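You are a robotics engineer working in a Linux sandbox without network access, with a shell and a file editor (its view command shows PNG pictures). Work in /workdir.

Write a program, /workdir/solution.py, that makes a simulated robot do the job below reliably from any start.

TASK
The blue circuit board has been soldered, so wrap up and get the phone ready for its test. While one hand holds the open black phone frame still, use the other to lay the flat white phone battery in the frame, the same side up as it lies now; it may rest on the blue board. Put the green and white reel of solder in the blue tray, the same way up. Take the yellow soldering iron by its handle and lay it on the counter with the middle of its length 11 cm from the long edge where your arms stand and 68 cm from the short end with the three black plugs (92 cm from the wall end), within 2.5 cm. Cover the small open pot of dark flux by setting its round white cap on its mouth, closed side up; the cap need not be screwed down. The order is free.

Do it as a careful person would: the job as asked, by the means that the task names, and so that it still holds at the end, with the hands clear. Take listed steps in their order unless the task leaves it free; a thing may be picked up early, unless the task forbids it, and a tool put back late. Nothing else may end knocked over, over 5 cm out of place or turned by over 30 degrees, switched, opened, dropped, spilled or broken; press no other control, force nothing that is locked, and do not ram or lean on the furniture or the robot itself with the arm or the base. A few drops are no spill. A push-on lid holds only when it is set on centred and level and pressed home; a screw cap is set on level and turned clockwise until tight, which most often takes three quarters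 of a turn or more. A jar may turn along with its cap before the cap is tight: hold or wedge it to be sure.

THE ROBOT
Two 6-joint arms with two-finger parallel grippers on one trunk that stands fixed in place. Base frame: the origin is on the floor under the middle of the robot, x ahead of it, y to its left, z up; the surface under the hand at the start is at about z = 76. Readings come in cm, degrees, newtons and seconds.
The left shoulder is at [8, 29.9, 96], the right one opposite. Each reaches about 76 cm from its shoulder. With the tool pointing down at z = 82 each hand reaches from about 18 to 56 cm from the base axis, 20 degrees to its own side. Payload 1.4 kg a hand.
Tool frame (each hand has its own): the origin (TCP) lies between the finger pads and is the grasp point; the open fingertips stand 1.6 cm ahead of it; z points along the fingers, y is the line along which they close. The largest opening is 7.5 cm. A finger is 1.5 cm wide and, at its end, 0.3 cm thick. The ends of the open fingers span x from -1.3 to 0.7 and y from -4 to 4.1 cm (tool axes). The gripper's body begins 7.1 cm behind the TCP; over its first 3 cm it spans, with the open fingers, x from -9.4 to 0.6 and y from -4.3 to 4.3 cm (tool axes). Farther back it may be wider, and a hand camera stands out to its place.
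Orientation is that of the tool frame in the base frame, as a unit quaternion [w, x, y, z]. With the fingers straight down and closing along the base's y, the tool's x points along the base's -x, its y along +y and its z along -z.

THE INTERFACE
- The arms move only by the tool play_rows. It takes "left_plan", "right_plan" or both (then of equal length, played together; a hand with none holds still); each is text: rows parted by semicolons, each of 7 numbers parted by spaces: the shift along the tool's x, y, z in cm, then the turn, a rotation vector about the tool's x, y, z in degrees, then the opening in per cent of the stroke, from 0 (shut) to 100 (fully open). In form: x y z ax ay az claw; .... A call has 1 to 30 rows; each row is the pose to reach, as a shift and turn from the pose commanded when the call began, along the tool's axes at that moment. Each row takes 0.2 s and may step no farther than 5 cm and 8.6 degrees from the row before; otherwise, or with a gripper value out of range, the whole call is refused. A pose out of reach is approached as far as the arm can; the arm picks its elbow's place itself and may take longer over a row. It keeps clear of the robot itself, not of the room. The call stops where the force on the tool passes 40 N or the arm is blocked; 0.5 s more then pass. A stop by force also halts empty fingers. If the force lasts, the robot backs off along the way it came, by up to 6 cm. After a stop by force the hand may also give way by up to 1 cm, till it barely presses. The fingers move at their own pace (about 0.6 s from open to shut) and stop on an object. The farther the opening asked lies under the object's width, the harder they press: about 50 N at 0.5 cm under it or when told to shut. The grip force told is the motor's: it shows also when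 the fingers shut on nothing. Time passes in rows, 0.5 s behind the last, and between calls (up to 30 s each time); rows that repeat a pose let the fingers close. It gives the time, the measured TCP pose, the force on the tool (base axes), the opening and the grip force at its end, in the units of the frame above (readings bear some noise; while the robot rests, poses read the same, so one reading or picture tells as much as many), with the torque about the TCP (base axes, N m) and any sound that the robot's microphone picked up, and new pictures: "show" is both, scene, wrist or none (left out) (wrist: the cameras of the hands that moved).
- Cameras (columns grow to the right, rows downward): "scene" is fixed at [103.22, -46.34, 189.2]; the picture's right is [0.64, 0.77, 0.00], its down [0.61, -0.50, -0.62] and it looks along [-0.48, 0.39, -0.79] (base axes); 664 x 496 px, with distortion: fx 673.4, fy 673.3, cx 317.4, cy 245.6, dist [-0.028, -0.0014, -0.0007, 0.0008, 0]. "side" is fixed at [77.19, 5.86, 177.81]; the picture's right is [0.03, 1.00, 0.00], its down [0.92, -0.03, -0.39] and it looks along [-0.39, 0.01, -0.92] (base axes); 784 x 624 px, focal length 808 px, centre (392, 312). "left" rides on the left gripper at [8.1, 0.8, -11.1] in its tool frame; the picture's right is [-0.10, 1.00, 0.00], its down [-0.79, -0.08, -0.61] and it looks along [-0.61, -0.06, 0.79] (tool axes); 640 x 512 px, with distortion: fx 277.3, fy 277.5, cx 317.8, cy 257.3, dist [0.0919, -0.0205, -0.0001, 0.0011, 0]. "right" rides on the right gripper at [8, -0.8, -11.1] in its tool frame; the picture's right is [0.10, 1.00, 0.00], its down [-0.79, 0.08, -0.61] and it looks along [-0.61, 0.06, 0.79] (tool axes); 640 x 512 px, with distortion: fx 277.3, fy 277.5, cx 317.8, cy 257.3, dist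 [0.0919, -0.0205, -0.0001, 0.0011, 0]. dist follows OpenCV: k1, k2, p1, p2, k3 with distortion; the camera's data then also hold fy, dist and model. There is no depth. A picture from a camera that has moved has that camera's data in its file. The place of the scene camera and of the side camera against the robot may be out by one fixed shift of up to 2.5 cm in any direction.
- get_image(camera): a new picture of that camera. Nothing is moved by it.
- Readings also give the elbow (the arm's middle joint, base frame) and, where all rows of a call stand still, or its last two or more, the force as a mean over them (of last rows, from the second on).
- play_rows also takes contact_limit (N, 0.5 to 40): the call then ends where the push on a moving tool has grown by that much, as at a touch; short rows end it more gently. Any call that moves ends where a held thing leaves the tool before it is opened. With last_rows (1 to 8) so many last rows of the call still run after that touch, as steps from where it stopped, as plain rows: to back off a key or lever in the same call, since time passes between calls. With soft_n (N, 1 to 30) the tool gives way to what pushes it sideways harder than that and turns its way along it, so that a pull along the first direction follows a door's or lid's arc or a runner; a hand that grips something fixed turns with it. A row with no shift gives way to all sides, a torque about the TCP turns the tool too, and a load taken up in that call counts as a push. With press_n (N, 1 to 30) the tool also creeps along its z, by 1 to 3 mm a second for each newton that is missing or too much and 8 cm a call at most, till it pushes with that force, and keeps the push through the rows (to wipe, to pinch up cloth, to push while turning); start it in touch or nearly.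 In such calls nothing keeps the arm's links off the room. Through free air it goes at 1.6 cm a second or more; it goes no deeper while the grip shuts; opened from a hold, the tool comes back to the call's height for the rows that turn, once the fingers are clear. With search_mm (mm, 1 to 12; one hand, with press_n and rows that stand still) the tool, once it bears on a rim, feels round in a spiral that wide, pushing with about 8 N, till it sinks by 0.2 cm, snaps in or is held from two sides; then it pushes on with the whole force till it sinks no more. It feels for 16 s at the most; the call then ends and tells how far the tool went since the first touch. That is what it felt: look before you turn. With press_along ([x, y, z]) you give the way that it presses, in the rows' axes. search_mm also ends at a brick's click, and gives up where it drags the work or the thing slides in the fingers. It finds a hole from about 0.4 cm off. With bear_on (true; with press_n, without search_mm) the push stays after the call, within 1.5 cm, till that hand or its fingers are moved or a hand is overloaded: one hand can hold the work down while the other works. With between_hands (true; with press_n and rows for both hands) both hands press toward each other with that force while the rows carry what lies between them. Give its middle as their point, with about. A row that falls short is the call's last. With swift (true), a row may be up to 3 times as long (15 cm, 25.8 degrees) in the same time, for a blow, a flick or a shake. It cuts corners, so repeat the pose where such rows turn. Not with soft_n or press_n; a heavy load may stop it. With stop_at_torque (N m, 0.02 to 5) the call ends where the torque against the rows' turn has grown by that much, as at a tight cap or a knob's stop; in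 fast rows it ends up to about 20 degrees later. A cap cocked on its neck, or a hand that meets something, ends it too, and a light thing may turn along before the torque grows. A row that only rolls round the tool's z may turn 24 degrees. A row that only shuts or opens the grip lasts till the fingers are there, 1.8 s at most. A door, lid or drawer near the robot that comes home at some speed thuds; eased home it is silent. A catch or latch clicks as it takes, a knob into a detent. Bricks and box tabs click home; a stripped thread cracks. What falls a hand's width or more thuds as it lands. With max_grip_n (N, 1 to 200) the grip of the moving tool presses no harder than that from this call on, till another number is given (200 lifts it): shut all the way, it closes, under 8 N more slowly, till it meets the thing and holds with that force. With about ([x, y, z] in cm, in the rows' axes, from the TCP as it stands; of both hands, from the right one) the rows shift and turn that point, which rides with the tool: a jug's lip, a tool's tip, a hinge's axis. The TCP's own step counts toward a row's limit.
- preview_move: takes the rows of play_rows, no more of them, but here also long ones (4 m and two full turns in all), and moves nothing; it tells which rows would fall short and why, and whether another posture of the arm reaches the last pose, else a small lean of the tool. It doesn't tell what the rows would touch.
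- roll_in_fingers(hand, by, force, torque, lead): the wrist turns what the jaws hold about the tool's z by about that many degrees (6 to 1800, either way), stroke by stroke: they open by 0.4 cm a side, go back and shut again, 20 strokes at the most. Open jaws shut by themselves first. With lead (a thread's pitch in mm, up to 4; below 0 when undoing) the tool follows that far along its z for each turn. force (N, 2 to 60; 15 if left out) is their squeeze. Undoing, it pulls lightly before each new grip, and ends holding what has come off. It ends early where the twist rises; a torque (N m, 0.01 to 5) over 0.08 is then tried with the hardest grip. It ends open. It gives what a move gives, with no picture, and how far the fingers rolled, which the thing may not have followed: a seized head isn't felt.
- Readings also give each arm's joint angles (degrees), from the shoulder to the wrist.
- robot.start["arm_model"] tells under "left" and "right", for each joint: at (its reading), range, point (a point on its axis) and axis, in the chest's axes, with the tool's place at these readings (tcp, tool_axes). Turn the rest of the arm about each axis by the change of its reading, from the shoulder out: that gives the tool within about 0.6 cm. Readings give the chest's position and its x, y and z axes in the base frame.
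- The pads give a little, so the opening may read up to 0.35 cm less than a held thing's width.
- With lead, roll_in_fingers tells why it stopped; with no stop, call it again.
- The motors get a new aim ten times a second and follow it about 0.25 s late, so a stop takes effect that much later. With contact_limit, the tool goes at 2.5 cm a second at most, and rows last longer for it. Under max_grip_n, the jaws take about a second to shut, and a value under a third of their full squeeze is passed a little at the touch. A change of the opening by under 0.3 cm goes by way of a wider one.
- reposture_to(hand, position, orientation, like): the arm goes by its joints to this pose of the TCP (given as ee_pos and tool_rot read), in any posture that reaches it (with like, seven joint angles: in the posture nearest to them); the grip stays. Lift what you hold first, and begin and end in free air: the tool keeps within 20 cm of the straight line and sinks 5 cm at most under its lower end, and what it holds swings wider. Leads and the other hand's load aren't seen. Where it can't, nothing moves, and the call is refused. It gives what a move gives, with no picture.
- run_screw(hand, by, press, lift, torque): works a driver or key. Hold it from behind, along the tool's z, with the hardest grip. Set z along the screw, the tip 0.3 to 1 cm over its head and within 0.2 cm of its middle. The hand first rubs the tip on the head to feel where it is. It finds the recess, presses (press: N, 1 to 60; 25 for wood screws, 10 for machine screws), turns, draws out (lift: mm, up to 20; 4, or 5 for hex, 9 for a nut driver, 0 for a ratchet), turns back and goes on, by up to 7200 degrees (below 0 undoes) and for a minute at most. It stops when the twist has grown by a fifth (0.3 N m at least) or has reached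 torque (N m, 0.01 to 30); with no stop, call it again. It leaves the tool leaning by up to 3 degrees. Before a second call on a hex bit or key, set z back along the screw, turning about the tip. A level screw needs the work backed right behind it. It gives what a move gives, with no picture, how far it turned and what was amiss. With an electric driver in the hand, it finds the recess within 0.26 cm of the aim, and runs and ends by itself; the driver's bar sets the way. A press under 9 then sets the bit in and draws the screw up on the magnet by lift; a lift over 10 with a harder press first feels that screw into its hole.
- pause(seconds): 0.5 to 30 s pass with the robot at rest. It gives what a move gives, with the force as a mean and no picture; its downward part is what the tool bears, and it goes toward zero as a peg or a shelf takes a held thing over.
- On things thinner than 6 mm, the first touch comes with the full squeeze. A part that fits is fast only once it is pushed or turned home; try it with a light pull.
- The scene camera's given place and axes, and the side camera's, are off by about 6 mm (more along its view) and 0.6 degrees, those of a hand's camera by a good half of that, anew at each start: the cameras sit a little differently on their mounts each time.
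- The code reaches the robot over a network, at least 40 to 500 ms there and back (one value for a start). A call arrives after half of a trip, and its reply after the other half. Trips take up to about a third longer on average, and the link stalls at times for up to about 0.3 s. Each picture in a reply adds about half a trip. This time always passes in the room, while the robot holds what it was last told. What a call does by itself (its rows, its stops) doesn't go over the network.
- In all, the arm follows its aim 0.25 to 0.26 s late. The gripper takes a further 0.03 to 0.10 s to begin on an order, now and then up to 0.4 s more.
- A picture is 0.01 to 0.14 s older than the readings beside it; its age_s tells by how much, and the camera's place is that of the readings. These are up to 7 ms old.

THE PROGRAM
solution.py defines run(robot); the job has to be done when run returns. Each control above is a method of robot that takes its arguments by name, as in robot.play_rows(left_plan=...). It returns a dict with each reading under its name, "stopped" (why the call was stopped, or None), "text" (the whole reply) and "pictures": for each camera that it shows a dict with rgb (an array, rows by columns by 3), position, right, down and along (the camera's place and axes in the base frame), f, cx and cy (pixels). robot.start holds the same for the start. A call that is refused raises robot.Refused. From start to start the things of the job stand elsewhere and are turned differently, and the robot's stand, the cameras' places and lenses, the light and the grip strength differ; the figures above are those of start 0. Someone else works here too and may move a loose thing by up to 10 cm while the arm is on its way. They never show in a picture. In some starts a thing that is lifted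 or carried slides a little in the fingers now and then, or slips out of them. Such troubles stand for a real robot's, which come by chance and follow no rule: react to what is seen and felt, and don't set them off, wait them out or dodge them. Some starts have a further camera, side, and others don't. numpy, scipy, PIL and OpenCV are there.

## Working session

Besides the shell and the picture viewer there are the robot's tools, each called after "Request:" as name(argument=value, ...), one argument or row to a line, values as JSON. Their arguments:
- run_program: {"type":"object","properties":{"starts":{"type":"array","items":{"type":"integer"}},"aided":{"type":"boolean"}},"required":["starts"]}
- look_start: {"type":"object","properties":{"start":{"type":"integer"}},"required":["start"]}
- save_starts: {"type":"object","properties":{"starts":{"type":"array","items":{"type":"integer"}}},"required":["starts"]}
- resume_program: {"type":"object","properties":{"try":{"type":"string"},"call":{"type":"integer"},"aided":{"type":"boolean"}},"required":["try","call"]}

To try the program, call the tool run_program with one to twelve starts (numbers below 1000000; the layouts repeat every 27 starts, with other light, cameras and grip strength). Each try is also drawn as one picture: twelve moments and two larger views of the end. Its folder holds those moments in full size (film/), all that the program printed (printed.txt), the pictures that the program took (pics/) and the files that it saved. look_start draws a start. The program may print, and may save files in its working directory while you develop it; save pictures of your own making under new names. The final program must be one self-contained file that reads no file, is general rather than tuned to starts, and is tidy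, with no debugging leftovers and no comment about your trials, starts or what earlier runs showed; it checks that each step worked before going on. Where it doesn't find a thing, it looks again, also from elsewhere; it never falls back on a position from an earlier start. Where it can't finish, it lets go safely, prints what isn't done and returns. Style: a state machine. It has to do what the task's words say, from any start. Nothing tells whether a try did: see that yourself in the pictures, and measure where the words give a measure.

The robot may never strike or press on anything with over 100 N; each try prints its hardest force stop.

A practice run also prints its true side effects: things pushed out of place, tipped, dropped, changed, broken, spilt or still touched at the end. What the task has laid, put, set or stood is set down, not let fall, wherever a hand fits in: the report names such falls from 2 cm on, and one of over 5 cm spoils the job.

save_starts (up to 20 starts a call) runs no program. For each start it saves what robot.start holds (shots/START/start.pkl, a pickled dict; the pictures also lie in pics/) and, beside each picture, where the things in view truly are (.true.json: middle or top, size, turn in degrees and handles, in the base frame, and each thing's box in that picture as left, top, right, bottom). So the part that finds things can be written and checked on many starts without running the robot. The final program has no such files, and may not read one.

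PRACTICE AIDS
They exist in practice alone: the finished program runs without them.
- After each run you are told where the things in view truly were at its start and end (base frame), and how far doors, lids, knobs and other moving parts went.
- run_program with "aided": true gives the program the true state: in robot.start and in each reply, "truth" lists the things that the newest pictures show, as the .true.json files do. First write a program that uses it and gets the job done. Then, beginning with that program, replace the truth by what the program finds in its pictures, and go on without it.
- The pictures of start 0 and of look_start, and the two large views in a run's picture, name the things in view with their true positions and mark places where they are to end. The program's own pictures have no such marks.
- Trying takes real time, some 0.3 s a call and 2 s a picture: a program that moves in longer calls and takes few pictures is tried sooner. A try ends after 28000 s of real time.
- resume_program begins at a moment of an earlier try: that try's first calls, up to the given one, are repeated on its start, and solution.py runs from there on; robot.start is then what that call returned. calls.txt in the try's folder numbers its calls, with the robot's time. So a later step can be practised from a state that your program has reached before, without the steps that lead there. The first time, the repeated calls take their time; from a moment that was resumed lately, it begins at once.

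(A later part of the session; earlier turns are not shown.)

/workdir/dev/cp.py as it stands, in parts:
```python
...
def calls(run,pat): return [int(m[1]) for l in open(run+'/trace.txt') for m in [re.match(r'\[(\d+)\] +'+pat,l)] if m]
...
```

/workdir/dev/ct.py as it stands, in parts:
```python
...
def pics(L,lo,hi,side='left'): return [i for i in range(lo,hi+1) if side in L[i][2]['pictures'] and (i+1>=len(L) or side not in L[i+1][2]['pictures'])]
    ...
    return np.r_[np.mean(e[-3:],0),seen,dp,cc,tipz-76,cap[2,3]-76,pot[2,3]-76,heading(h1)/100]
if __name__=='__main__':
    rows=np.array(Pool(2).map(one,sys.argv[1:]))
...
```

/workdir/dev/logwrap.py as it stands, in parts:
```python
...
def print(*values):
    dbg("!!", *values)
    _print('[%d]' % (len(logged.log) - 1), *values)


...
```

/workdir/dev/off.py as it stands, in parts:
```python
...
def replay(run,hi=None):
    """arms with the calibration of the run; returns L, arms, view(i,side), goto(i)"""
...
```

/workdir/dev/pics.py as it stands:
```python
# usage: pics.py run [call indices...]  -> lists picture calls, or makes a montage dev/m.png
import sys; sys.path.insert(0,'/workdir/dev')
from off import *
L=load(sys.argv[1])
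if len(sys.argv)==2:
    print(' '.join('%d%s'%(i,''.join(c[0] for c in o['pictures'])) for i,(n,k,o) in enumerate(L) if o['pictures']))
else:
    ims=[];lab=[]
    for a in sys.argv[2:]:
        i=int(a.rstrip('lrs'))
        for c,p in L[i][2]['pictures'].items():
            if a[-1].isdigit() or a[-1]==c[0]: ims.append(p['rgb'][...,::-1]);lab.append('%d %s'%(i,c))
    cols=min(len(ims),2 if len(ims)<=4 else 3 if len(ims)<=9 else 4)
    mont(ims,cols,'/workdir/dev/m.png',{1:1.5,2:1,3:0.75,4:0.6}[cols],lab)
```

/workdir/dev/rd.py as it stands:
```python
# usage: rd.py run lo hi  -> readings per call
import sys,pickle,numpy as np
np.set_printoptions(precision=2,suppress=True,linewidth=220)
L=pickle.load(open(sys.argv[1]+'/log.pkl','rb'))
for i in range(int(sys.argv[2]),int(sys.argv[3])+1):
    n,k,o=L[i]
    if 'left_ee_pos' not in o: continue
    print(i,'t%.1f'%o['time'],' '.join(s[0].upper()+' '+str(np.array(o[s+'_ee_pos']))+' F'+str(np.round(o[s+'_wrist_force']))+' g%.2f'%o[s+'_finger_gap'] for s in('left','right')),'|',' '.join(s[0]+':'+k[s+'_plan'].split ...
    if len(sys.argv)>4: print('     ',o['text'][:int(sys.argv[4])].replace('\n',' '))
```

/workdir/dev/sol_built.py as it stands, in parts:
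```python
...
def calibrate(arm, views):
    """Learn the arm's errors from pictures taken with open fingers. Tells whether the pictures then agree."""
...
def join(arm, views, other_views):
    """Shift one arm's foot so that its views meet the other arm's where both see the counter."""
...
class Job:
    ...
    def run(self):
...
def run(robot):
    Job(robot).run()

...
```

View /workdir/dev/m.png

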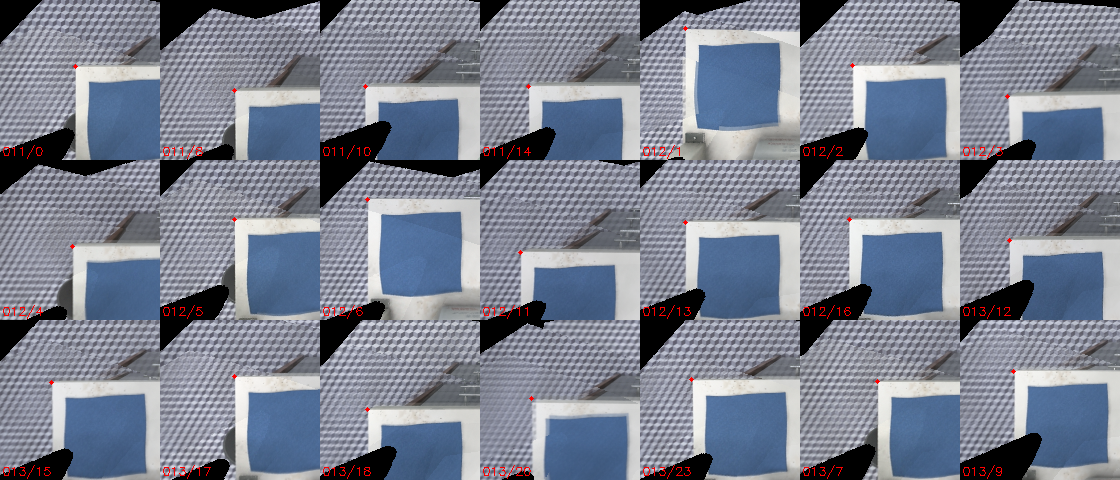

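```bash
cd /workdir; cat > dev/k4.py <<'E'
import sys; sys.path.insert(0,'/workdir/dev')
from cp import *
from ct import pics
from multiprocessing import Pool
def one(run):
    cv2.setNumThreads(1);out=''
    L,arms,view,goto=replay(run);n=calls(run,'errors')[0]
    for s,a in arms.items():
        old=a.errors;a.errors=old*0;V=[view(i,s) for i in pics(L,1,n,s)][:8];ok=calibrate(a,V)
        out+='%s %s %s n%d med%.3f good%d %s joints%s z%.2f view slack max %s; old joints %s\n'%(run[5:].ljust(12),s[0],ok,*a.dbg,np.degrees(a.errors[:6]).round(1),a.errors[8],np.abs([v.errors/v.SPREAD for v in V]).max(1).round(0),np.degrees(old[:6]).round(1))
    return out
if __name__=='__main__':
    print(''.join(Pool(2).map(one,sys.argv[1:])))
E
OMP_NUM_THREADS=1 python3 dev/k4.py runs/013_start{20,12,18,23}; python3 dev/rd.py runs/013_start20 1 19 | cut -c1-120;python3 dev/pics.py runs/013_start20
```

```text
013_start20  l True n2152 med0.024 good830 [578 671 504 549 471 635 306 590] joints[-0.   0.5  0.6 -1.1  2.3  2.3] z0.25 view slack max [1. 0. 1. 1. 1. 1. 1. 1.]; old joints [ 0.   0.5  0.6 -1.1  2.3  2.3]
013_start20  r True n1044 med0.038 good320 [375 271 206 320 269 296 196 155] joints[-0.   0.9  0.4  3.5  2.5  2.3] z0.42 view slack max [1. 0. 1. 0. 0. 1. 0. 0.]; old joints [-0.   0.9  0.3  3.6  2.5  2.3]
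013_start12  l True n1925 med0.029 good565 [454 690 439 475 491 573 281 447] joints[ 0.   1.4  0.2  3.3 -0.5  0.4] z0.43 view slack max [3. 1. 1. 1. 1. 1. 1. 1.]; old joints [-0.   1.5  0.1  3.3 -0.5  0.4]
013_start12  r True n1240 med0.019 good625 [420 286 213 394 323 366 230 248] joints[-0.   1.3  0.3 -0.8 -0.7 -1.7] z0.49 view slack max [2. 0. 1. 1. 1. 1. 1. 2.]; old joints [ 0.   1.3  0.4 -0.9 -0.7 -1.7]
013_start18  l True n1762 med0.031 good552 [495 627 429 439 402 502 176 454] joints[ 0.   0.8  0.2 -1.8 -0.5  4.7] z0.64 view slack max [1. 1. 1. 1. 1. 1. 0. 1.]; old joints [ 0.   0.8  0.2 -1.8 -0.5  4.7]
013_start18  r True n1274 med0.022 good613 [445 266 212 414 301 379 256 275] joints[ 0.   1.3  0.1  0.6 -0.4 -1.6] z0.44 view slack max [2. 0. 1. 1. 1. 0. 1. 2.]; old joints [-0.   1.3  0.1  0.6 -0.4 -1.6]
013_start23  l True n2096 med0.022 good873 [628 726 483 470 368 621 278 618] joints[0.  0.9 0.1 0.8 0.9 0.3] z0.28 view slack max [2. 1. 1. 0. 1. 1. 1. 1.]; old joints [-0.   0.9  0.1  0.8  0.9  0.3]
013_start23  r True n1598 med0.024 good670 [521 408 166 532 404 499 296 370] joints[ 0.   1.1  1.   1.5 -0.3 -2.2] z0.40 view slack max [1. 1. 1. 1. 2. 1. 1. 2.]; old joints [-0.   1.1  1.   1.5 -0.3 -2.2]

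1 t1.7 L [35.52 34.23 96.9 ] F[-6. -1. -2.] g7.49 R [ 25.62  -9.6  101.77] F[-0. -0.  0.] g7.51 | l: -7.978 15.693 4.773
2 t3.7 L [35.53 34.26 96.91] F[-4. -1. -1.] g7.49 R [ 35.93 -34.13  97.19] F[-6.  2. -2.] g7.51 | r: -10.244 -24.460 4.7
3 t5.6 L [40.4  32.11 98.27] F[-6.  0. -3.] g7.49 R [ 40.21 -16.15  97.89] F[-3. -2. -1.] g7.51 | l: -4.470 -2.170 -1.14
4 t6.4 L [40.41 32.11 98.28] F[-5.  1. -1.] g7.49 R [ 40.2  -16.11  97.9 ] F[-5. -1. -2.] g7.51 | l:0.000 0.000 0.000 0.
5 t8.2 L [48.93 35.8  94.86] F[1. 0. 1.] g7.49 R [ 48.95 -15.83  94.18] F[-3. -1. -1.] g7.51 | l: -8.516 3.770 3.440 0.2
6 t9.1 L [48.93 35.8  94.84] F[-6. -1. -1.] g7.49 R [ 48.95 -15.83  94.18] F[-7. -3. -2.] g7.51 | l:0.000 0.000 0.000 0.
7 t11.5 L [53.93 35.91 90.39] F[7. 0. 1.] g7.49 R [46.95 -6.23 90.12] F[7. 4. 1.] g7.51 | l: -4.688 0.308 4.314 -2.505 -
8 t12.3 L [53.94 35.88 90.4 ] F[5. 2. 1.] g7.49 R [46.94 -6.22 90.11] F[5. 2. 0.] g7.51 | l:0.000 0.000 0.000 0.000 0.00
9 t15.4 L [48.96 22.14 91.87] F[ 1. -0. -1.] g7.49 R [ 49.89 -23.62  91.37] F[ 4.  1. -0.] g7.51 | l: 6.323 -12.977 -3.6
10 t16.2 L [48.96 22.1  91.87] F[ 1.  0. -1.] g7.49 R [ 49.89 -23.62  91.36] F[ 0.  1. -1.] g7.51 | l:0.000 0.000 0.000 
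11 t20.9 L [47.46 31.63 91.17] F[ 4. -0.  1.] g7.49 R [ 55.18 -34.16  93.4 ] F[-7.  1. -3.] g7.51 | l: -6.644 7.249 2.09
12 t21.7 L [47.45 31.64 91.16] F[ 4. -0. -1.] g7.49 R [ 55.18 -34.17  93.41] F[-7.  1. -2.] g7.51 | l:0.000 0.000 0.000 
13 t24.1 L [47.72 14.16 94.64] F[-10.   4.  -4.] g7.49 R [ 46.99 -30.43  93.55] F[10. -1.  1.] g7.51 | l: -16.346 -6.890
14 t25.0 L [47.73 14.15 94.66] F[-6.  4. -2.] g7.49 R [ 46.98 -30.41  93.53] F[ 6. -1.  0.] g7.51 | l:0.000 0.000 0.000 
15 t27.4 L [55.01 10.21 91.21] F[-2.  1.  2.] g7.49 R [ 48.57 -57.53  94.95] F[-10.   8.  -6.] g7.51 | l: -7.471 -1.468 
16 t28.2 L [55.01 10.21 91.22] F[-0.  0.  2.] g7.49 R [ 49.31 -58.12  94.96] F[-10.   6.  -5.] g7.51 | l:0.000 0.000 0.0
17 t29.2 L [55.01 10.21 91.21] F[-1.  1.  0.] g7.49 R [ 49.3  -58.13  94.94] F[-9.  6. -7.] g7.51 | l:0.000 0.000 0.000 
18 t30.5 L [50.37 10.77 91.67] F[12. -4.  3.] g7.49 R [ 45.57 -55.13  94.22] F[10. -7.  1.] g7.51 | l: 10.657 -3.223 -10
19 t31.3 L [50.27 10.76 91.63] F[ 8. -3.  1.] g7.49 R [ 45.28 -54.96  94.48] F[ 9. -7.  1.] g7.51 | l:0.000 0.000 0.000 
0srls 4rl 6rl 8rl 10rl 12rl 14rl 16rl 17rl 19rl 22l 24l 27l 36l 43l 68l 70l 73l 75l 77l 79l 82l 95l 104r 120l 133l 135l 138l 140l 144rl 146rl 148rl 150rl 152rl 154rl 156rl 158rl 161l 163l 165l 167l 170l 177l 179l 181l 183l 186l 193l 195l 197l 199l
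```

```bash
cd /workdir; ls; ls dev dev/parts; wc -l dev/parts/*; cat dev/build.sh; cat dev/parts/10_head.py dev/parts/20_arm.py
```

```text
dev
pics
runs
shots
solution.py
start0
view
dev:
a1.py
a2.py
a3.py
a4.py
a5.py
a6.py
bak
bl.py
build.sh
c1.py
c2.py
c3.py
cp.py
cq.py
cr.npy
cr.py
cs.py
ct.py
cu.py
e1.py
e2.npy
e2.py
e3.py
ed.py
el.py
ev.py
explib.py
fr.py
h1.py
h2.py
h3.py
j1.py
k1.py
k2.py
k3.py
k4.py
kin.py
lay.py
lg.py
logwrap.py
m.png
m1.png
m1.py
mont.py
off.py
p1.py
parts
pics.py
rd.py
reach.py
s1.py
s2.py
s3.py
s4.py
sfm.py
sil.pkl
sl.py
sol_built.py
t1.py
t2.py
t3.py
t4.py
t5.py
t6.py
t7.py
t8.py
truecam.py
vis0.py
x_cap.py

dev/parts:
10_head.py
20_arm.py
30_view.py
40_calib.py
50_find.py
60_rig.py
70_job.py
    5 dev/parts/10_head.py
  159 dev/parts/20_arm.py
  116 dev/parts/30_view.py
  168 dev/parts/40_calib.py
  234 dev/parts/50_find.py
  149 dev/parts/60_rig.py
  510 dev/parts/70_job.py
 1341 total
#!/bin/bash
# usage: build.sh [extra files]  -> solution.py with the logging wrapper
cd /workdir && cat dev/parts/*.py "$@" dev/logwrap.py > solution.py && python3 -c "import solution"
import cv2
import numpy as np
from scipy.spatial import ConvexHull

COUNTER = 76.0  # height of the counter top


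# ---------------------------------------------------------------- geometry

def turn(vector):
    """Rotation matrix of a rotation vector in radians."""
    return cv2.Rodrigues(np.asarray(vector, float))[0]


def turn_vector(matrix):
    """Rotation vector of a rotation matrix."""
    sine = np.array([matrix[2, 1] - matrix[1, 2], matrix[0, 2] - matrix[2, 0], matrix[1, 0] - matrix[0, 1]]) / 2
    size = np.linalg.norm(sine)
    angle = np.arctan2(size, (np.trace(matrix) - 1) / 2)
    if angle > 3:
        return cv2.Rodrigues(np.ascontiguousarray(matrix))[0].ravel()
    return sine * (angle / size if size > 1e-12 else 1)


def pose(position=(0, 0, 0), rotation=np.eye(3)):
    result = np.eye(4)
    result[:3, :3], result[:3, 3] = rotation, position
    return result


def small_pose(values):
    return pose(values[:3], turn(values[3:]))


def pose_vector(transform):
    return np.r_[transform[:3, 3], turn_vector(transform[:3, :3])]


def pose_about(point, vector):
    rotation = turn(vector)
    return pose(point - rotation @ point, rotation)


def apply(transform, points):
    return points @ transform[:3, :3].T + transform[:3, 3]


def nearest_rotation(columns):
    u, _, v = np.linalg.svd(np.array(columns, float).T)
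    return u @ v


def flat_pose(x, y, yaw=0.0, z=COUNTER):
    """Pose of a thing that lies flat, yaw in degrees."""
    return pose((x, y, z), turn((0, 0, np.radians(yaw))))


def yaw_of(transform):
    return np.degrees(np.arctan2(transform[1, 0], transform[0, 0]))


def tilt_of(transform):
    return np.degrees(np.arccos(min(transform[2, 2], 1)))


def levelled(transform):
    return flat_pose(*transform[:2, 3], yaw_of(transform), transform[2, 3])


def tool_pose(position, yaw=0.0, lean=0.0, roll=0.0):
    """Fingers down, then swung sideways by roll, forward by lean and round the vertical by yaw."""
    yaw, lean, roll = np.radians([yaw, lean, roll])
    return pose(position, turn((0, 0, yaw)) @ turn((0, -lean, 0)) @ turn((roll, 0, 0)) @ np.diag([-1.0, 1, -1]))


def shifted(transform, x=0.0, y=0.0, z=0.0):
    return pose((x, y, z)) @ transform


def difference(start, end):
    """Distance in cm and angle in degrees between two poses."""
    return (np.linalg.norm(end[:3, 3] - start[:3, 3]),
            np.degrees(np.linalg.norm(turn_vector(start[:3, :3].T @ end[:3, :3]))))


# ---------------------------------------------------------------- the arms

class Arm:
    """Kinematics of one arm, with the errors that part its readings from its true pose."""

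    # One standard deviation of: joint offsets, shift and tilt of the arm's foot, shift and tilt of the camera.
    SPREAD = np.r_[np.radians([1, 0.7, 0.7, 2.5, 2.5, 2.5]), [0.7] * 3, np.radians([0.5] * 3),
                   [0.25, 0.25, 0.4], np.radians([0.4] * 3)]
    PLAY = np.radians([0.14, 0, 0, 0.06, 0.05, 0])  # how far each link trails its motor, either way

    def __init__(self, side, start):
        model = start["arm_model"][side]
        chest = np.array(start["chest position"], float)
        self.side = side
        self.region = (28, 78, -25, 62) if side == "left" else (28, 78, -82, 25)  # of the counter that it can see
        self.used = [i for i, axis in enumerate(model["axis"]) if any(axis)]
        self.zero = np.radians(model["at"])[self.used]
        self.limits = np.radians(model["range"])[self.used]
        self.axes = np.array(model["axis"])[self.used]
        self.axes /= np.linalg.norm(self.axes, axis=1, keepdims=True)
        self.points = np.array(model["point"])[self.used] + chest
        self.home = pose(model["tcp"] + chest, nearest_rotation(model["tool_axes"]))
        self.errors = np.zeros(len(self.SPREAD))
        self.opening, self.joints = 100.0, np.radians(start[side + "_joint angles"])[self.used]
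        self.update(start)

    def update(self, reply):
        w, *vector = reply[self.side + "_tool_rot"]
        angle = 2 * np.arctan2(np.linalg.norm(vector), w)
        motors = np.radians(reply[self.side + "_joint angles"])[self.used]
        self.joints = np.clip(self.joints, motors - self.PLAY, motors + self.PLAY)
        self.backlash = self.forward(self.joints)[0] @ np.linalg.inv(self.forward(motors)[0])
        self.read = self.backlash @ pose(reply[self.side + "_ee_pos"], turn(np.array(vector) * angle / np.linalg.norm(vector)))
        self.gap = reply[self.side + "_finger_gap"]
        self.force = np.array(reply[self.side + "_wrist_force"])

    def forward(self, joints):
        """Tool pose and Jacobian of the flawless arm."""
        chain, axes, points = np.eye(4), [], []
        for axis, point, angle in zip(self.axes, self.points, joints - self.zero):
            axes.append(chain[:3, :3] @ axis)
            points.append(apply(chain, point))
            chain = chain @ pose_about(point, axis * angle)
        tool = chain @ self.home
        return tool, np.vstack([np.cross(axes, tool[:3, 3] - np.array(points)).T, np.transpose(axes)])

    def inverse(self, target, joints=None):
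        """Joint angles at which the flawless arm has this pose, and by how much it falls short."""
        joints = np.radians([0, 45, 70, 50, 90, 0]) if joints is None else joints
        weight = np.array([1, 1, 1, 20, 20, 20])
        for _ in range(25):
            tool, jacobian = self.forward(joints)
            miss = weight * np.r_[target[:3, 3] - tool[:3, 3], turn_vector(target[:3, :3] @ tool[:3, :3].T)]
            if np.linalg.norm(miss) < 1e-3:
                break
            jacobian = jacobian * weight[:, None]
            step = np.linalg.solve(jacobian.T @ jacobian + 0.3 * np.eye(6), jacobian.T @ miss)
            joints = np.clip(joints + step * min(1, 0.5 / np.abs(step).max()), *self.limits.T)
        return joints, np.linalg.norm(miss)

    def foot(self, errors):
        return shifted(pose_about(self.points[1], errors[9:12]), *errors[6:9])

    def correction(self, joints, errors):
        """The transform that takes a pose as read to the true one."""
        return self.foot(errors) @ self.forward(joints + errors[:6])[0] @ np.linalg.inv(self.forward(joints)[0])

    @property
    def tool(self):
        return self.correction(self.joints, self.errors) @ self.read

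    def joints_for(self, target, near=None):
        """Joint readings at which the tool truly has this pose, and by how much it falls short."""
        joints, short = self.inverse(np.linalg.inv(self.foot(self.errors)) @ target, near)
        return joints - self.errors[:6], short

    def reading_for(self, target):
        """The pose that is read when the tool truly has this one."""
        return np.linalg.inv(self.correction(self.joints_for(target)[0], self.errors)) @ target
```

```bash
cd /workdir; cat dev/parts/70_job.py
```

```text
# ---------------------------------------------------------------- the four chores

def find(kind, views, centre, radius, base=0.0):
    """Pose of a thing in these views, or None."""
    score, place = kind.search(views, centre, radius, base)
    dbg("   find", kind.name, score, place[:3, 3], yaw_of(place))  # DBG
    return place if score >= kind.least else None


def confirm(kind, place, view, slack):
    """Make sure from close by that a thing still lies where it was seen. Gives its pose in this view."""
    score, seen = kind.search([view], place[:2, 3], slack + 1.5, place[2, 3] - COUNTER)
    turned = abs(wrap(yaw_of(seen) - yaw_of(place), kind.period)) if kind.period else 0
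    dbg("   confirm", kind.name, score, (seen - place)[:2, 3], turned)  # DBG
    if score < 0.25 * kind.least or apart(seen, place) > slack or turned > 12:
        raise Trouble(f"the {kind.name} is no longer where it was")
    return seen


class Ground:
    """What lies on the counter around a point."""

    def __init__(self, views, point, radius):
        self.grid = Grid.around(point, radius, 0.15)
        self.found = traits(*mosaic(views, self.grid, 0.3), self.grid)

    def share(self, trait, points):
        """How much of this trait there is at those of the points that were seen."""
        cells = self.grid.cell(points)
        return self.found[trait][cells].sum() / (self.found["seen"][cells].sum() + 1)


def patch(xs, ys):
    return np.array([(x, y, 0) for x in xs for y in ys])


class Chore:
    """One thing to be carried to its goal by one hand."""

    kind = target = None  # the thing, and what it is to end in or on
    side, force, lean, rolls = "left", 15, 28, (0,)
    litter = "no white"  # the trait of what the fingertips should not come down on
    hover = 0.0  # of the fingertips over the thing's base; at 0 they feel for it
    lift, slack = 3.0, 0.8  # how high it is carried, and how far a close look may place it from a look from above

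    def __init__(self, job):
        self.places, self.job = job.places, job
        self.arm = getattr(job.rig, self.side)
        self.kinds = [kind for kind in (self.target, self.kind) if kind]
        self.tries, self.done = 0, False

    @property
    def known(self):
        return all(kind in self.places for kind in self.kinds)

    def grips(self):
        """Ways to take the thing: offset along it, turn of the hand against it, its width there, and a cost."""
        yaw = yaw_of(self.places[self.kind])
        return [(0, turned - yaw, 2 * self.kind.body.half[0], (turned / 90) ** 2) for turned in range(-60, 61, 20)]

    def goals(self):
        """Poses in which the thing may end, each with a cost."""
        raise NotImplementedError

    def fulfilled(self):
        raise NotImplementedError

    def crowding(self, hand, gap):
        """The cost of coming near other things with the hand in this pose."""
        if POT not in self.places or self.target is POT:
            return 0
        pot = np.array([(*xy, z) for xy in POT.body.outline(1.0)[0] for z in (2, 3.5, POT.height)])
        return 30 * ramp(clearance(hand, gap, apply(self.places[POT], pot)), 1.2, 0) ** 2

    def check_target(self, view):
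        """Make sure, with the thing held over its target, that the target is still there."""

    def see(self, views, kind):
        """Pose of the thing or its target in these views, or None."""
        return find(kind, views, self.places[kind][:2, 3], 13)

    def round_goals(self, base):
        place, target = self.places[self.kind], self.places[self.target]
        return [(flat_pose(*target[:2, 3], yaw_of(place) + turned, target[2, 3] + base), 0) for turned in range(-60, 61, 20)]


class LayIron(Chore):
    kind, force, lean, rolls, litter, hover, slack = IRON, 35, 30, (0, 8, 16), "dark", 0.4, 3.5
    wish = "lay the soldering iron at its place on the counter"

    @property
    def spot(self):
        return self.job.corner @ pose((11, 68, 0))

    def grips(self):
        return [(offset, turned, 2.0, abs(offset + 1) / 3) for offset in (0, -1, -2.5, -4) for turned in (0, 180)]

    def goals(self):
        """Across the counter, tip to the front, the iron has most room and its cord hardly moves."""
        ground = Ground(sum(self.job.overview.values(), []), self.spot[:2, 3], 16)
        outline = patch(np.linspace(-13.5, 13.5, 40), (-1.5, 0, 1.5))
        goals = []
        for yaw in range(130, 250, 10):
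            for aside in (-1, 0, 1):
                goal = self.spot @ flat_pose(0, 0, yaw, 0) @ pose((0, aside, 0))
                points = apply(goal, outline)
                points = points[apply(np.linalg.inv(self.job.corner), points)[:, 0] > 1]
                taken = ground.share("dark", points) + ground.share("blue", points)
                cost = 25 * taken + ((yaw - 190) / 25) ** 2 + 0.6 * abs(aside)
                goals += [(goal @ pose_about(np.array([0, 0, 1.1]), (np.radians(spin), 0, 0)), cost + abs(spin) / 40)
                          for spin in range(-24, 25, 8)]
        return goals

    def fulfilled(self):
        return apart(self.places[IRON], self.spot) < 1.8


class StowReel(Chore):
    kind, target, side, force, litter, hover, lift, slack = REEL, TRAY, "right", 20, "blue", 0.7, 3.6, 1.0
    wish = "put the reel of solder in the tray"

    def goals(self):
        return self.round_goals(0.4)

    def check_target(self, view):
        floor = apply(self.places[TRAY], patch(np.linspace(-4, 4, 17), np.linspace(-5, 5, 21)))
        dbg("   tray", Ground([view], floor.mean(0), 8).share("blue", floor))  # DBG
        if Ground([view], floor.mean(0), 8).share("blue", floor) < 0.8:
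            raise Trouble("the tray is no longer where it was")

    def fulfilled(self):
        x, y, z = (np.linalg.inv(self.places[TRAY]) @ self.places[REEL])[:3, 3]
        return abs(x) < 2.0 and abs(y) < 5.0 and z < 1.0


class FitBattery(Chore):
    kind, target, force, lean = BATTERY, FRAME, 20, 26
    wish = "lay the battery in the phone frame while the other hand holds it"
    press, frame_was_held = None, False

    @property
    def frame(self):
        """The frame's pose, with x pointing away from the hand that holds it."""
        frame = self.places[FRAME]
        return frame if frame[1, 0] > 0 else frame @ flat_pose(0, 0, 180, 0)

    def grips(self):
        across = [(offset, turned, 4.5, offset ** 2 / 2) for offset in (0, -0.7, 0.7, -1.4, 1.4) for turned in (0, 180)]
        return across + [(0, turned, 6.3, 1.5) for turned in (90, 270)]

    def goals(self):
        if IRON in self.places:
            iron = apply(np.linalg.inv(self.frame) @ self.places[IRON], patch(np.linspace(-13, 13, 27), [0]))
            if FRAME.body.distance(iron[:, 0], iron[:, 1]).min() < 0:
                raise Trouble("the iron lies over the frame")
        # The other hand presses on the frame's end, swung outward to leave room.
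        spot = apply(self.frame, np.array([-7.1, 1.0, FRAME.height]))
        self.press = hand_pose(spot, np.clip(yaw_of(self.frame) - 90, -20, 10), 28, 33)
        return [(self.frame @ flat_pose(along, 0, yaw, 0.5), along - 1.6) for yaw in (0, 180) for along in (1.6, 2.3)]

    def crowding(self, hand, gap):
        near = apart(hand, self.frame) < 4
        other_hand = 20 * ramp(clearance(hand, gap, hand_points(self.press, 0)), 2.5, 0) ** 2 if near else 0
        return super().crowding(hand, gap) + other_hand

    def fulfilled(self):
        battery = np.linalg.inv(self.frame) @ self.places[BATTERY]
        corners = apply(battery, patch(*np.outer(BATTERY.body.half, (-1, 1))))
        return self.frame_was_held and (np.abs(corners[:, :2]) < (7.2, 3.7)).all() and battery[2, 3] < 1.0


class CoverPot(Chore):
    kind, target, lift, slack = CAP, POT, 7.5, 0.6
    wish = "cover the flux pot with its cap"
    SEAT = 4.2  # height of the cap's lower edge when it sits on the pot

    @property
    def on_pot(self):
        return self.places[CAP][2, 3] > COUNTER + 3

    def see(self, views, kind):
        if self.on_pot and find(POT, views, self.places[POT][:2, 3], 2) is None:
            seat = shifted(self.places[POT], z=self.SEAT)
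            guesses = [shifted(seat, *0.25 * way[:2], tilt) @ pose(rotation=turn(tilt * np.cross((0, 0, 1), way)))
                       for way in (flat_pose(0, 0, yaw)[:3, 0] for yaw in range(0, 360, 45)) for tilt in (0, 0.23)]
            cap = max((fit_rim(CAP, guess, views) for guess in guesses), key=lambda fit: rim_support(CAP, fit, views))
            dbg("   find lid", rim_support(CAP, cap, views), cap[:3, 3], tilt_of(cap), cap[:2, 2])  # DBG
            if rim_support(CAP, cap, views) > 0.55:
                return cap if kind is CAP else flat_pose(*(cap[:2, 3] - 0.75 * cap[:2, 2]), 0, self.places[POT][2, 3])
        return super().see(views, kind)

    def goals(self):
        return self.round_goals(self.SEAT)

    def check_target(self, view):
        confirm(POT, self.places[POT], view, 0.8)

    def fulfilled(self):
        return self.on_pot and tilt_of(self.places[CAP]) < 6


class Plan:
    """How a chore's thing is taken and where it is put: the easiest way that keeps clear of other things."""

    def __init__(self, chore, views):
        place = chore.places[chore.kind]
        self.chore, self.cost, self.place = chore, np.inf, place if tilt_of(place) > 5 else levelled(place)
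        goals = sorted(chore.goals(), key=lambda goal: goal[1])
        for cost, pick, width, gap in sorted(self.picks(views), key=lambda option: option[0]):
            cost += self.effort(pick, gap) if cost < self.cost else 0
            for goal, extra in goals:
                put = goal @ np.linalg.inv(self.place) @ pick
                total = cost + extra + ((heading(put) - heading(pick)) / 200) ** 2 + (4 * put[2, 1]) ** 2
                if total < self.cost and (total := total + self.effort(put, min(width + 1.2, STROKE))) < self.cost:
                    self.cost, self.pick, self.goal, self.width, self.gap = total, pick, goal, width, gap
        if self.cost == np.inf:
            raise Trouble(f"no grip on the {chore.kind.name} is in reach")
        put = self.goal @ np.linalg.inv(self.place) @ self.pick  # DBG
        dbg("   plan", self.cost, "heading", heading(self.pick), heading(put), "lean", np.degrees(np.arcsin(-self.pick[2, 0])), "roll", np.degrees(np.arcsin([self.pick[2, 1], put[2, 1]])), "width", self.width, "offset", (np.linalg.inv(self.place) @ self.pick @ np.r_[GRIP_POINT, 1])[0], "goal", self.goal[:3, 3], yaw_of(self.goal))  # DBG

    def picks(self, views):
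        """Cost, pose of the hand, width of the thing and opening of the fingers for each way to take it."""
        chore, ground = self.chore, Ground(views, self.place[:2, 3], 10)
        slant = self.place @ np.linalg.inv(levelled(self.place))
        for offset, turned, width, cost in chore.grips():
            gap, seat = min(width + 1.8, STROKE), levelled(self.place) @ flat_pose(offset, 0, turned, 0)
            for side in (-1, 1):
                swept = patch(np.linspace(-1.0, 0.8, 10), side * np.linspace(width / 2 + 0.3, gap / 2 + 0.6, 7))
                cost += 12 * ground.share(chore.litter, apply(seat, swept))
            for lean in (20, 24, 28, 32, 35, 38):
                for roll in chore.rolls:
                    pick = slant @ hand_pose(seat[:3, 3] + (0, 0, chore.hover), yaw_of(seat), lean, roll, gap)
                    yield cost + ((lean - chore.lean) / 10) ** 2 + (roll / 10) ** 2, pick, width, gap

    def effort(self, hand, gap):
        return np.inf if abs(heading(hand)) > 118 else strain(self.chore.arm, hand) + self.chore.crowding(hand, gap)


# ---------------------------------------------------------------- the state machine

# Tool position, yaw and lean of the left and of the right hand for the pictures that take in the whole counter.
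SURVEY = (
    (((40, 32, 98), 0, 0), ((40, -16, 98), 0, 0)),
    (((49, 36, 95), 0, 6), ((49, -16, 94), 20, 10)),
    (((54, 36, 91), 10, 20), ((47, -6, 91), 65, 20)),
    (((49, 22, 92), 55, 10), ((50, -24, 91), 0, 15)),
    (((47, 32, 91), -65, 15), ((55, -34, 93), 0, 20)),
    (((48, 14, 94), -20, 9), ((47, -30, 94), -45, 5)),
    (((55, 10, 91), -25, 25), ((46, -56, 94), -25, 8)),
    (((41, 13, 96), 0, 1), ((38, -48, 98), -15, 0)),
)
SURVEY_SHIFTS = ((0, 0, 0), (-3, 2, 2), (1, -2, -1))
MOST_TRIES = 6
MOST_TRIES = 3  # DBG


class Job:
    """Each state is a method that returns the next state."""

    def __init__(self, robot):
        self.rig = Rig(robot)
        self.places, self.overview, self.corner = {}, {}, None
        self.chores = [chore(self) for chore in (LayIron, StowReel, FitBattery, CoverPot)]
        self.chore = self.plan = self.views = self.in_hand = self.seat = self.low_side = None
        self.surveys, self.reviews, self.calibrated = 0, 0, False

    def run(self):
        state = self.survey
        while state:
            dbg(state.__name__, self.chore.kind.name if self.chore else "")  # DBG
            try:
                state = state()
            except Trouble as trouble:
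                print(f"{state.__name__}: {trouble}")
                state = {self.recover: self.finish, self.finish: None}.get(state, self.recover)

    def survey(self):
        """Look over the whole counter: calibrate the arms on it, then find its corner and the things."""
        rig, shift = self.rig, SURVEY_SHIFTS[self.surveys % len(SURVEY_SHIFTS)]
        self.surveys += 1
        if self.surveys > 8:
            return self.finish
        views = []
        for arm in rig.arms:
            rig.park(arm)
        for spots in SURVEY:
            rig.move({arm: shifted(tool_pose(*spot), *shift) for arm, spot in zip(rig.arms, spots)}, 0.8)
            views.append(rig.look(*rig.arms))
        self.overview = {arm: list(own) for arm, own in zip(rig.arms, zip(*views))}
        if not self.calibrated:
            if not all(calibrate(arm, own) for arm, own in self.overview.items()):
                return self.survey
            join(rig.right, self.overview[rig.right], self.overview[rig.left])
            self.calibrated = True
            dbg("   errors", *[repr(arm.errors.tolist()) for arm in rig.arms])  # DBG
        if self.corner is None:
            self.corner = counter_corner(self.overview[rig.left], self.overview[rig.right])
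            dbg("   corner", self.corner is not None and apply(self.corner, np.array([11, 68, 0])))  # DBG
        for chore in self.chores:
            for kind in () if chore.done else chore.kinds:
                place = find(kind, self.overview[chore.arm], (53, 25 if chore.side == "left" else -26), 28)
                if place is not None:
                    self.places[kind] = place
        if (self.corner is None or not all(chore.known for chore in self.chores)) and self.surveys < len(SURVEY_SHIFTS):
            return self.survey
        return self.choose

    def choose(self):
        for self.chore in self.chores:
            if self.chore.known and self.corner is not None and not self.chore.done and self.chore.tries <= MOST_TRIES:
                for arm in self.rig.arms:
                    if arm is not self.chore.arm:
                        self.rig.park(arm)
                return self.locate
        return self.review

    def look_down(self, arm, place):
        self.rig.rise(arm, TRAVEL)
        arm.opening = 100.0
        views = []
        for aside in (6, -6):
            self.rig.go(arm, viewpoint(arm, place[:3, 3], aside), 0.8)
            views += self.rig.look(arm)
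        return views

    def locate(self):
        """Look at the thing and its target from above. This also tells whether the chore is done."""
        chore, seen_from = self.chore, None
        for kind in chore.kinds:
            for _ in range(2):
                if seen_from is None or apart(seen_from, self.places[kind]) > 4:
                    seen_from = self.places[kind]
                    self.views = self.look_down(chore.arm, seen_from)
                place = chore.see(self.views, kind)
                if place is None:
                    chore.tries += 1
                    return self.survey
                self.places[kind] = place
                if apart(seen_from, place) <= 4:
                    break
        chore.done = chore.fulfilled()
        chore.tries += not chore.done
        if chore.done or chore.tries > MOST_TRIES:
            return self.choose
        return self.face_cap if chore.kind is CAP and chore.on_pot else self.approach

    def approach(self):
        rig, chore, arm = self.rig, self.chore, self.chore.arm
        self.plan = plan = Plan(chore, self.views)
        arm.opening = 100 * plan.gap / STROKE
        rig.go(arm, at_height(plan.pick, max(TRAVEL, plan.pick[2, 3] + 6)))
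        rig.go(arm, shifted(plan.pick, z=3.8), 0.5)
        confirm(chore.kind, plan.place, *rig.look(arm), chore.slack * (3 + chore.tries) / 4)
        return self.grasp

    def grasp(self):
        rig, chore, arm, plan = self.rig, self.chore, self.chore.arm, self.plan
        height = rig.lower(arm, plan.pick, -0.2 if chore.hover else 0.8)
        dbg("   height", height)  # DBG
        if height > 0.7:
            raise Trouble(f"the fingers met something beside the {chore.kind.name}")
        rig.grip(arm, 0, chore.force)
        self.views = rig.look(arm)
        dbg("   gap", arm.gap)  # DBG
        if not plan.width - 0.55 < arm.gap < plan.width + 0.35:
            raise Trouble(f"the fingers did not close on the {chore.kind.name}")
        self.in_hand = np.linalg.inv(arm.tool) @ plan.place
        self.in_hand[1, 3] -= apply(self.in_hand, np.array([0, 0, chore.kind.height / 2]))[1]  # the fingers centre it
        plan.pick = arm.tool
        return self.lift

    @property
    def put(self):
        return self.plan.goal @ np.linalg.inv(self.in_hand)

    def check_load(self):
        if self.chore.arm.gap < self.plan.width - 0.8:
            raise Trouble(f"the {self.chore.kind.name} slipped out of the fingers")

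    def lift(self):
        chore, plan = self.chore, self.plan
        lift = chore.lift
        way = np.linspace(plan.place[:2, 3], plan.goal[:2, 3], 20)
        if POT in self.places and np.linalg.norm(way - self.places[POT][:2, 3], axis=1).min() < 6.5:
            lift = max(lift, POT.height + 1.6)
        self.rig.rise(chore.arm, plan.pick[2, 3] + max(COUNTER + lift - plan.place[2, 3], 2))
        self.check_load()
        return self.hold if chore.target is FRAME else self.carry

    def hold(self):
        """With the battery waiting beside the frame, the other hand presses the frame's near corner down."""
        rig, frame, press, arm = self.rig, self.chore.frame, self.chore.press, self.rig.right
        rig.go(rig.left, at_height(shifted(self.put, *10 * frame[:3, 0]), rig.left.tool[2, 3]), 0.6)
        self.check_load()
        rig.go(arm, at_height(press, TRAVEL + 2))
        press = shifted(press, *(confirm(FRAME, frame, *rig.look(arm), 2.0) - frame)[:2, 3])
        arm.opening = 0.0
        rig.go(arm, shifted(press, z=3.5), 0.3)
        height = rig.lower(arm, press, 0.8, push=2.3)
        dbg("   height", height, arm.force)  # DBG
        if not -0.45 < height < 1.0:
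            raise Trouble("the fingers missed the frame")
        self.chore.frame_was_held = True
        return self.carry

    def carry(self):
        rig, chore, arm = self.rig, self.chore, self.chore.arm
        rig.go(arm, at_height(self.put, arm.tool[2, 3]), 0.6)
        view, = rig.look(arm)
        self.check_load()
        body = np.array([(*xy, z) for xy in chore.kind.body.outline(0.5)[0] for z in (0, chore.kind.height)])
        view.hide(apply(arm.tool @ self.in_hand, body), 3)
        chore.check_target(view)
        return self.cover if chore.target is POT else self.set_down

    def let_go(self, arm):
        self.rig.grip(arm, arm.gap + 1.2)
        self.in_hand = None
        self.rig.rise(arm, max(TRAVEL, arm.tool[2, 3] + 4))

    def set_down(self):
        rig, chore, arm = self.rig, self.chore, self.chore.arm
        height = rig.lower(arm, self.put, 1.0)
        dbg("   height", height)  # DBG
        self.check_load()
        if not -1.0 < height < 1.5:
            raise Trouble(f"the {chore.kind.name} did not come to rest where it should")
        self.places[chore.kind] = self.plan.goal
        self.let_go(arm)
        if chore.target is FRAME:
            rig.park(rig.right)
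        return self.locate

    def cover(self):
        """The cap fits closely, so it is laid on the rim a little to one side, from where a finger can slide it home."""
        rig, arm, self.seat, self.low_side = self.rig, self.chore.arm, self.put, 1
        height = rig.lower(arm, self.seat @ pose((0, 0.18, 0)), -0.6)
        dbg("   height", height, (np.linalg.inv(self.seat) @ arm.tool)[:3, 3])  # DBG
        self.check_load()
        if height > 1.3:
            raise Trouble("the cap did not come down to the pot")
        rig.grip(arm, self.plan.width + 0.5)
        self.places[CAP], self.in_hand = self.plan.goal, None
        return self.nudge

    def face_cap(self):
        """Bring a finger over the low side of a cap that lies askew on the pot."""
        arm, low = self.chore.arm, self.places[CAP][:3, 2] * (1, 1, 0)
        low /= np.linalg.norm(low)
        middle = self.places[POT][:3, 3] + (0, 0, CoverPot.SEAT)
        hands = [hand_pose(middle, yaw, lean) for yaw in range(-80, 81, 10) for lean in (20, 28, 35)]
        self.seat = min(hands, key=lambda hand: strain(arm, hand) - 8 * abs(hand[:3, 1] @ low))
        self.low_side = np.sign(self.seat[:3, 1] @ low)
        dbg("   heading", heading(self.seat), self.seat[:3, 1] @ low)  # DBG
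        self.rig.go(arm, shifted(self.seat, z=4), 0.6)
        return self.nudge

    def nudge(self):
        """With the hand off centre, close the fingers so far that one pushes the cap a little past the pot's middle."""
        rig, arm, width = self.rig, self.chore.arm, 2 * CAP.body.half[0]
        rig.grip(arm, width + 2.4)
        rig.lower(arm, self.seat @ pose((0, -0.5 * self.low_side, 0)), -0.1)
        aside = -self.low_side * (np.linalg.inv(self.seat) @ arm.tool)[1, 3]
        dbg("   nudge", (np.linalg.inv(self.seat) @ arm.tool)[:3, 3])  # DBG
        rig.grip(arm, width + 2 * max(aside - 0.17, 0))
        self.let_go(arm)
        return self.locate

    def recover(self):
        """Put back what is still in the hand, and draw both hands back."""
        rig, chore = self.rig, self.chore
        if chore and chore.target is FRAME:
            rig.park(rig.right)
        if self.in_hand is not None:
            arm, pick = chore.arm, self.plan.pick
            rig.grip(arm, 0, chore.force)
            if arm.gap > self.plan.width - 0.8:
                rig.rise(arm, max(self.put[2, 3], pick[2, 3]) + 2.5)
                rig.go(arm, at_height(pick, arm.tool[2, 3]), 0.6)
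                rig.lower(arm, pick, 1.0)
            self.places[chore.kind] = at_height(arm.tool @ self.in_hand, COUNTER)
            self.let_go(arm)
        for arm in rig.arms:
            if arm.opening == 0 and arm.gap > 0.5:
                self.let_go(arm)
            rig.rise(arm, TRAVEL)
        return self.choose if self.calibrated else self.survey

    def review(self):
        """Look at everything once more, as a later chore may have disturbed an earlier one."""
        self.reviews += 1
        if self.reviews > 1:
            return self.finish
        for chore in self.chores[:-1]:
            chore.done = False
        return self.choose

    def finish(self):
        for arm in self.rig.arms:
            self.rig.park(arm)
        for chore in self.chores:
            if not chore.done:
                print("Not done:", chore.wish)
        return None


def run(robot):
    Job(robot).run()
```

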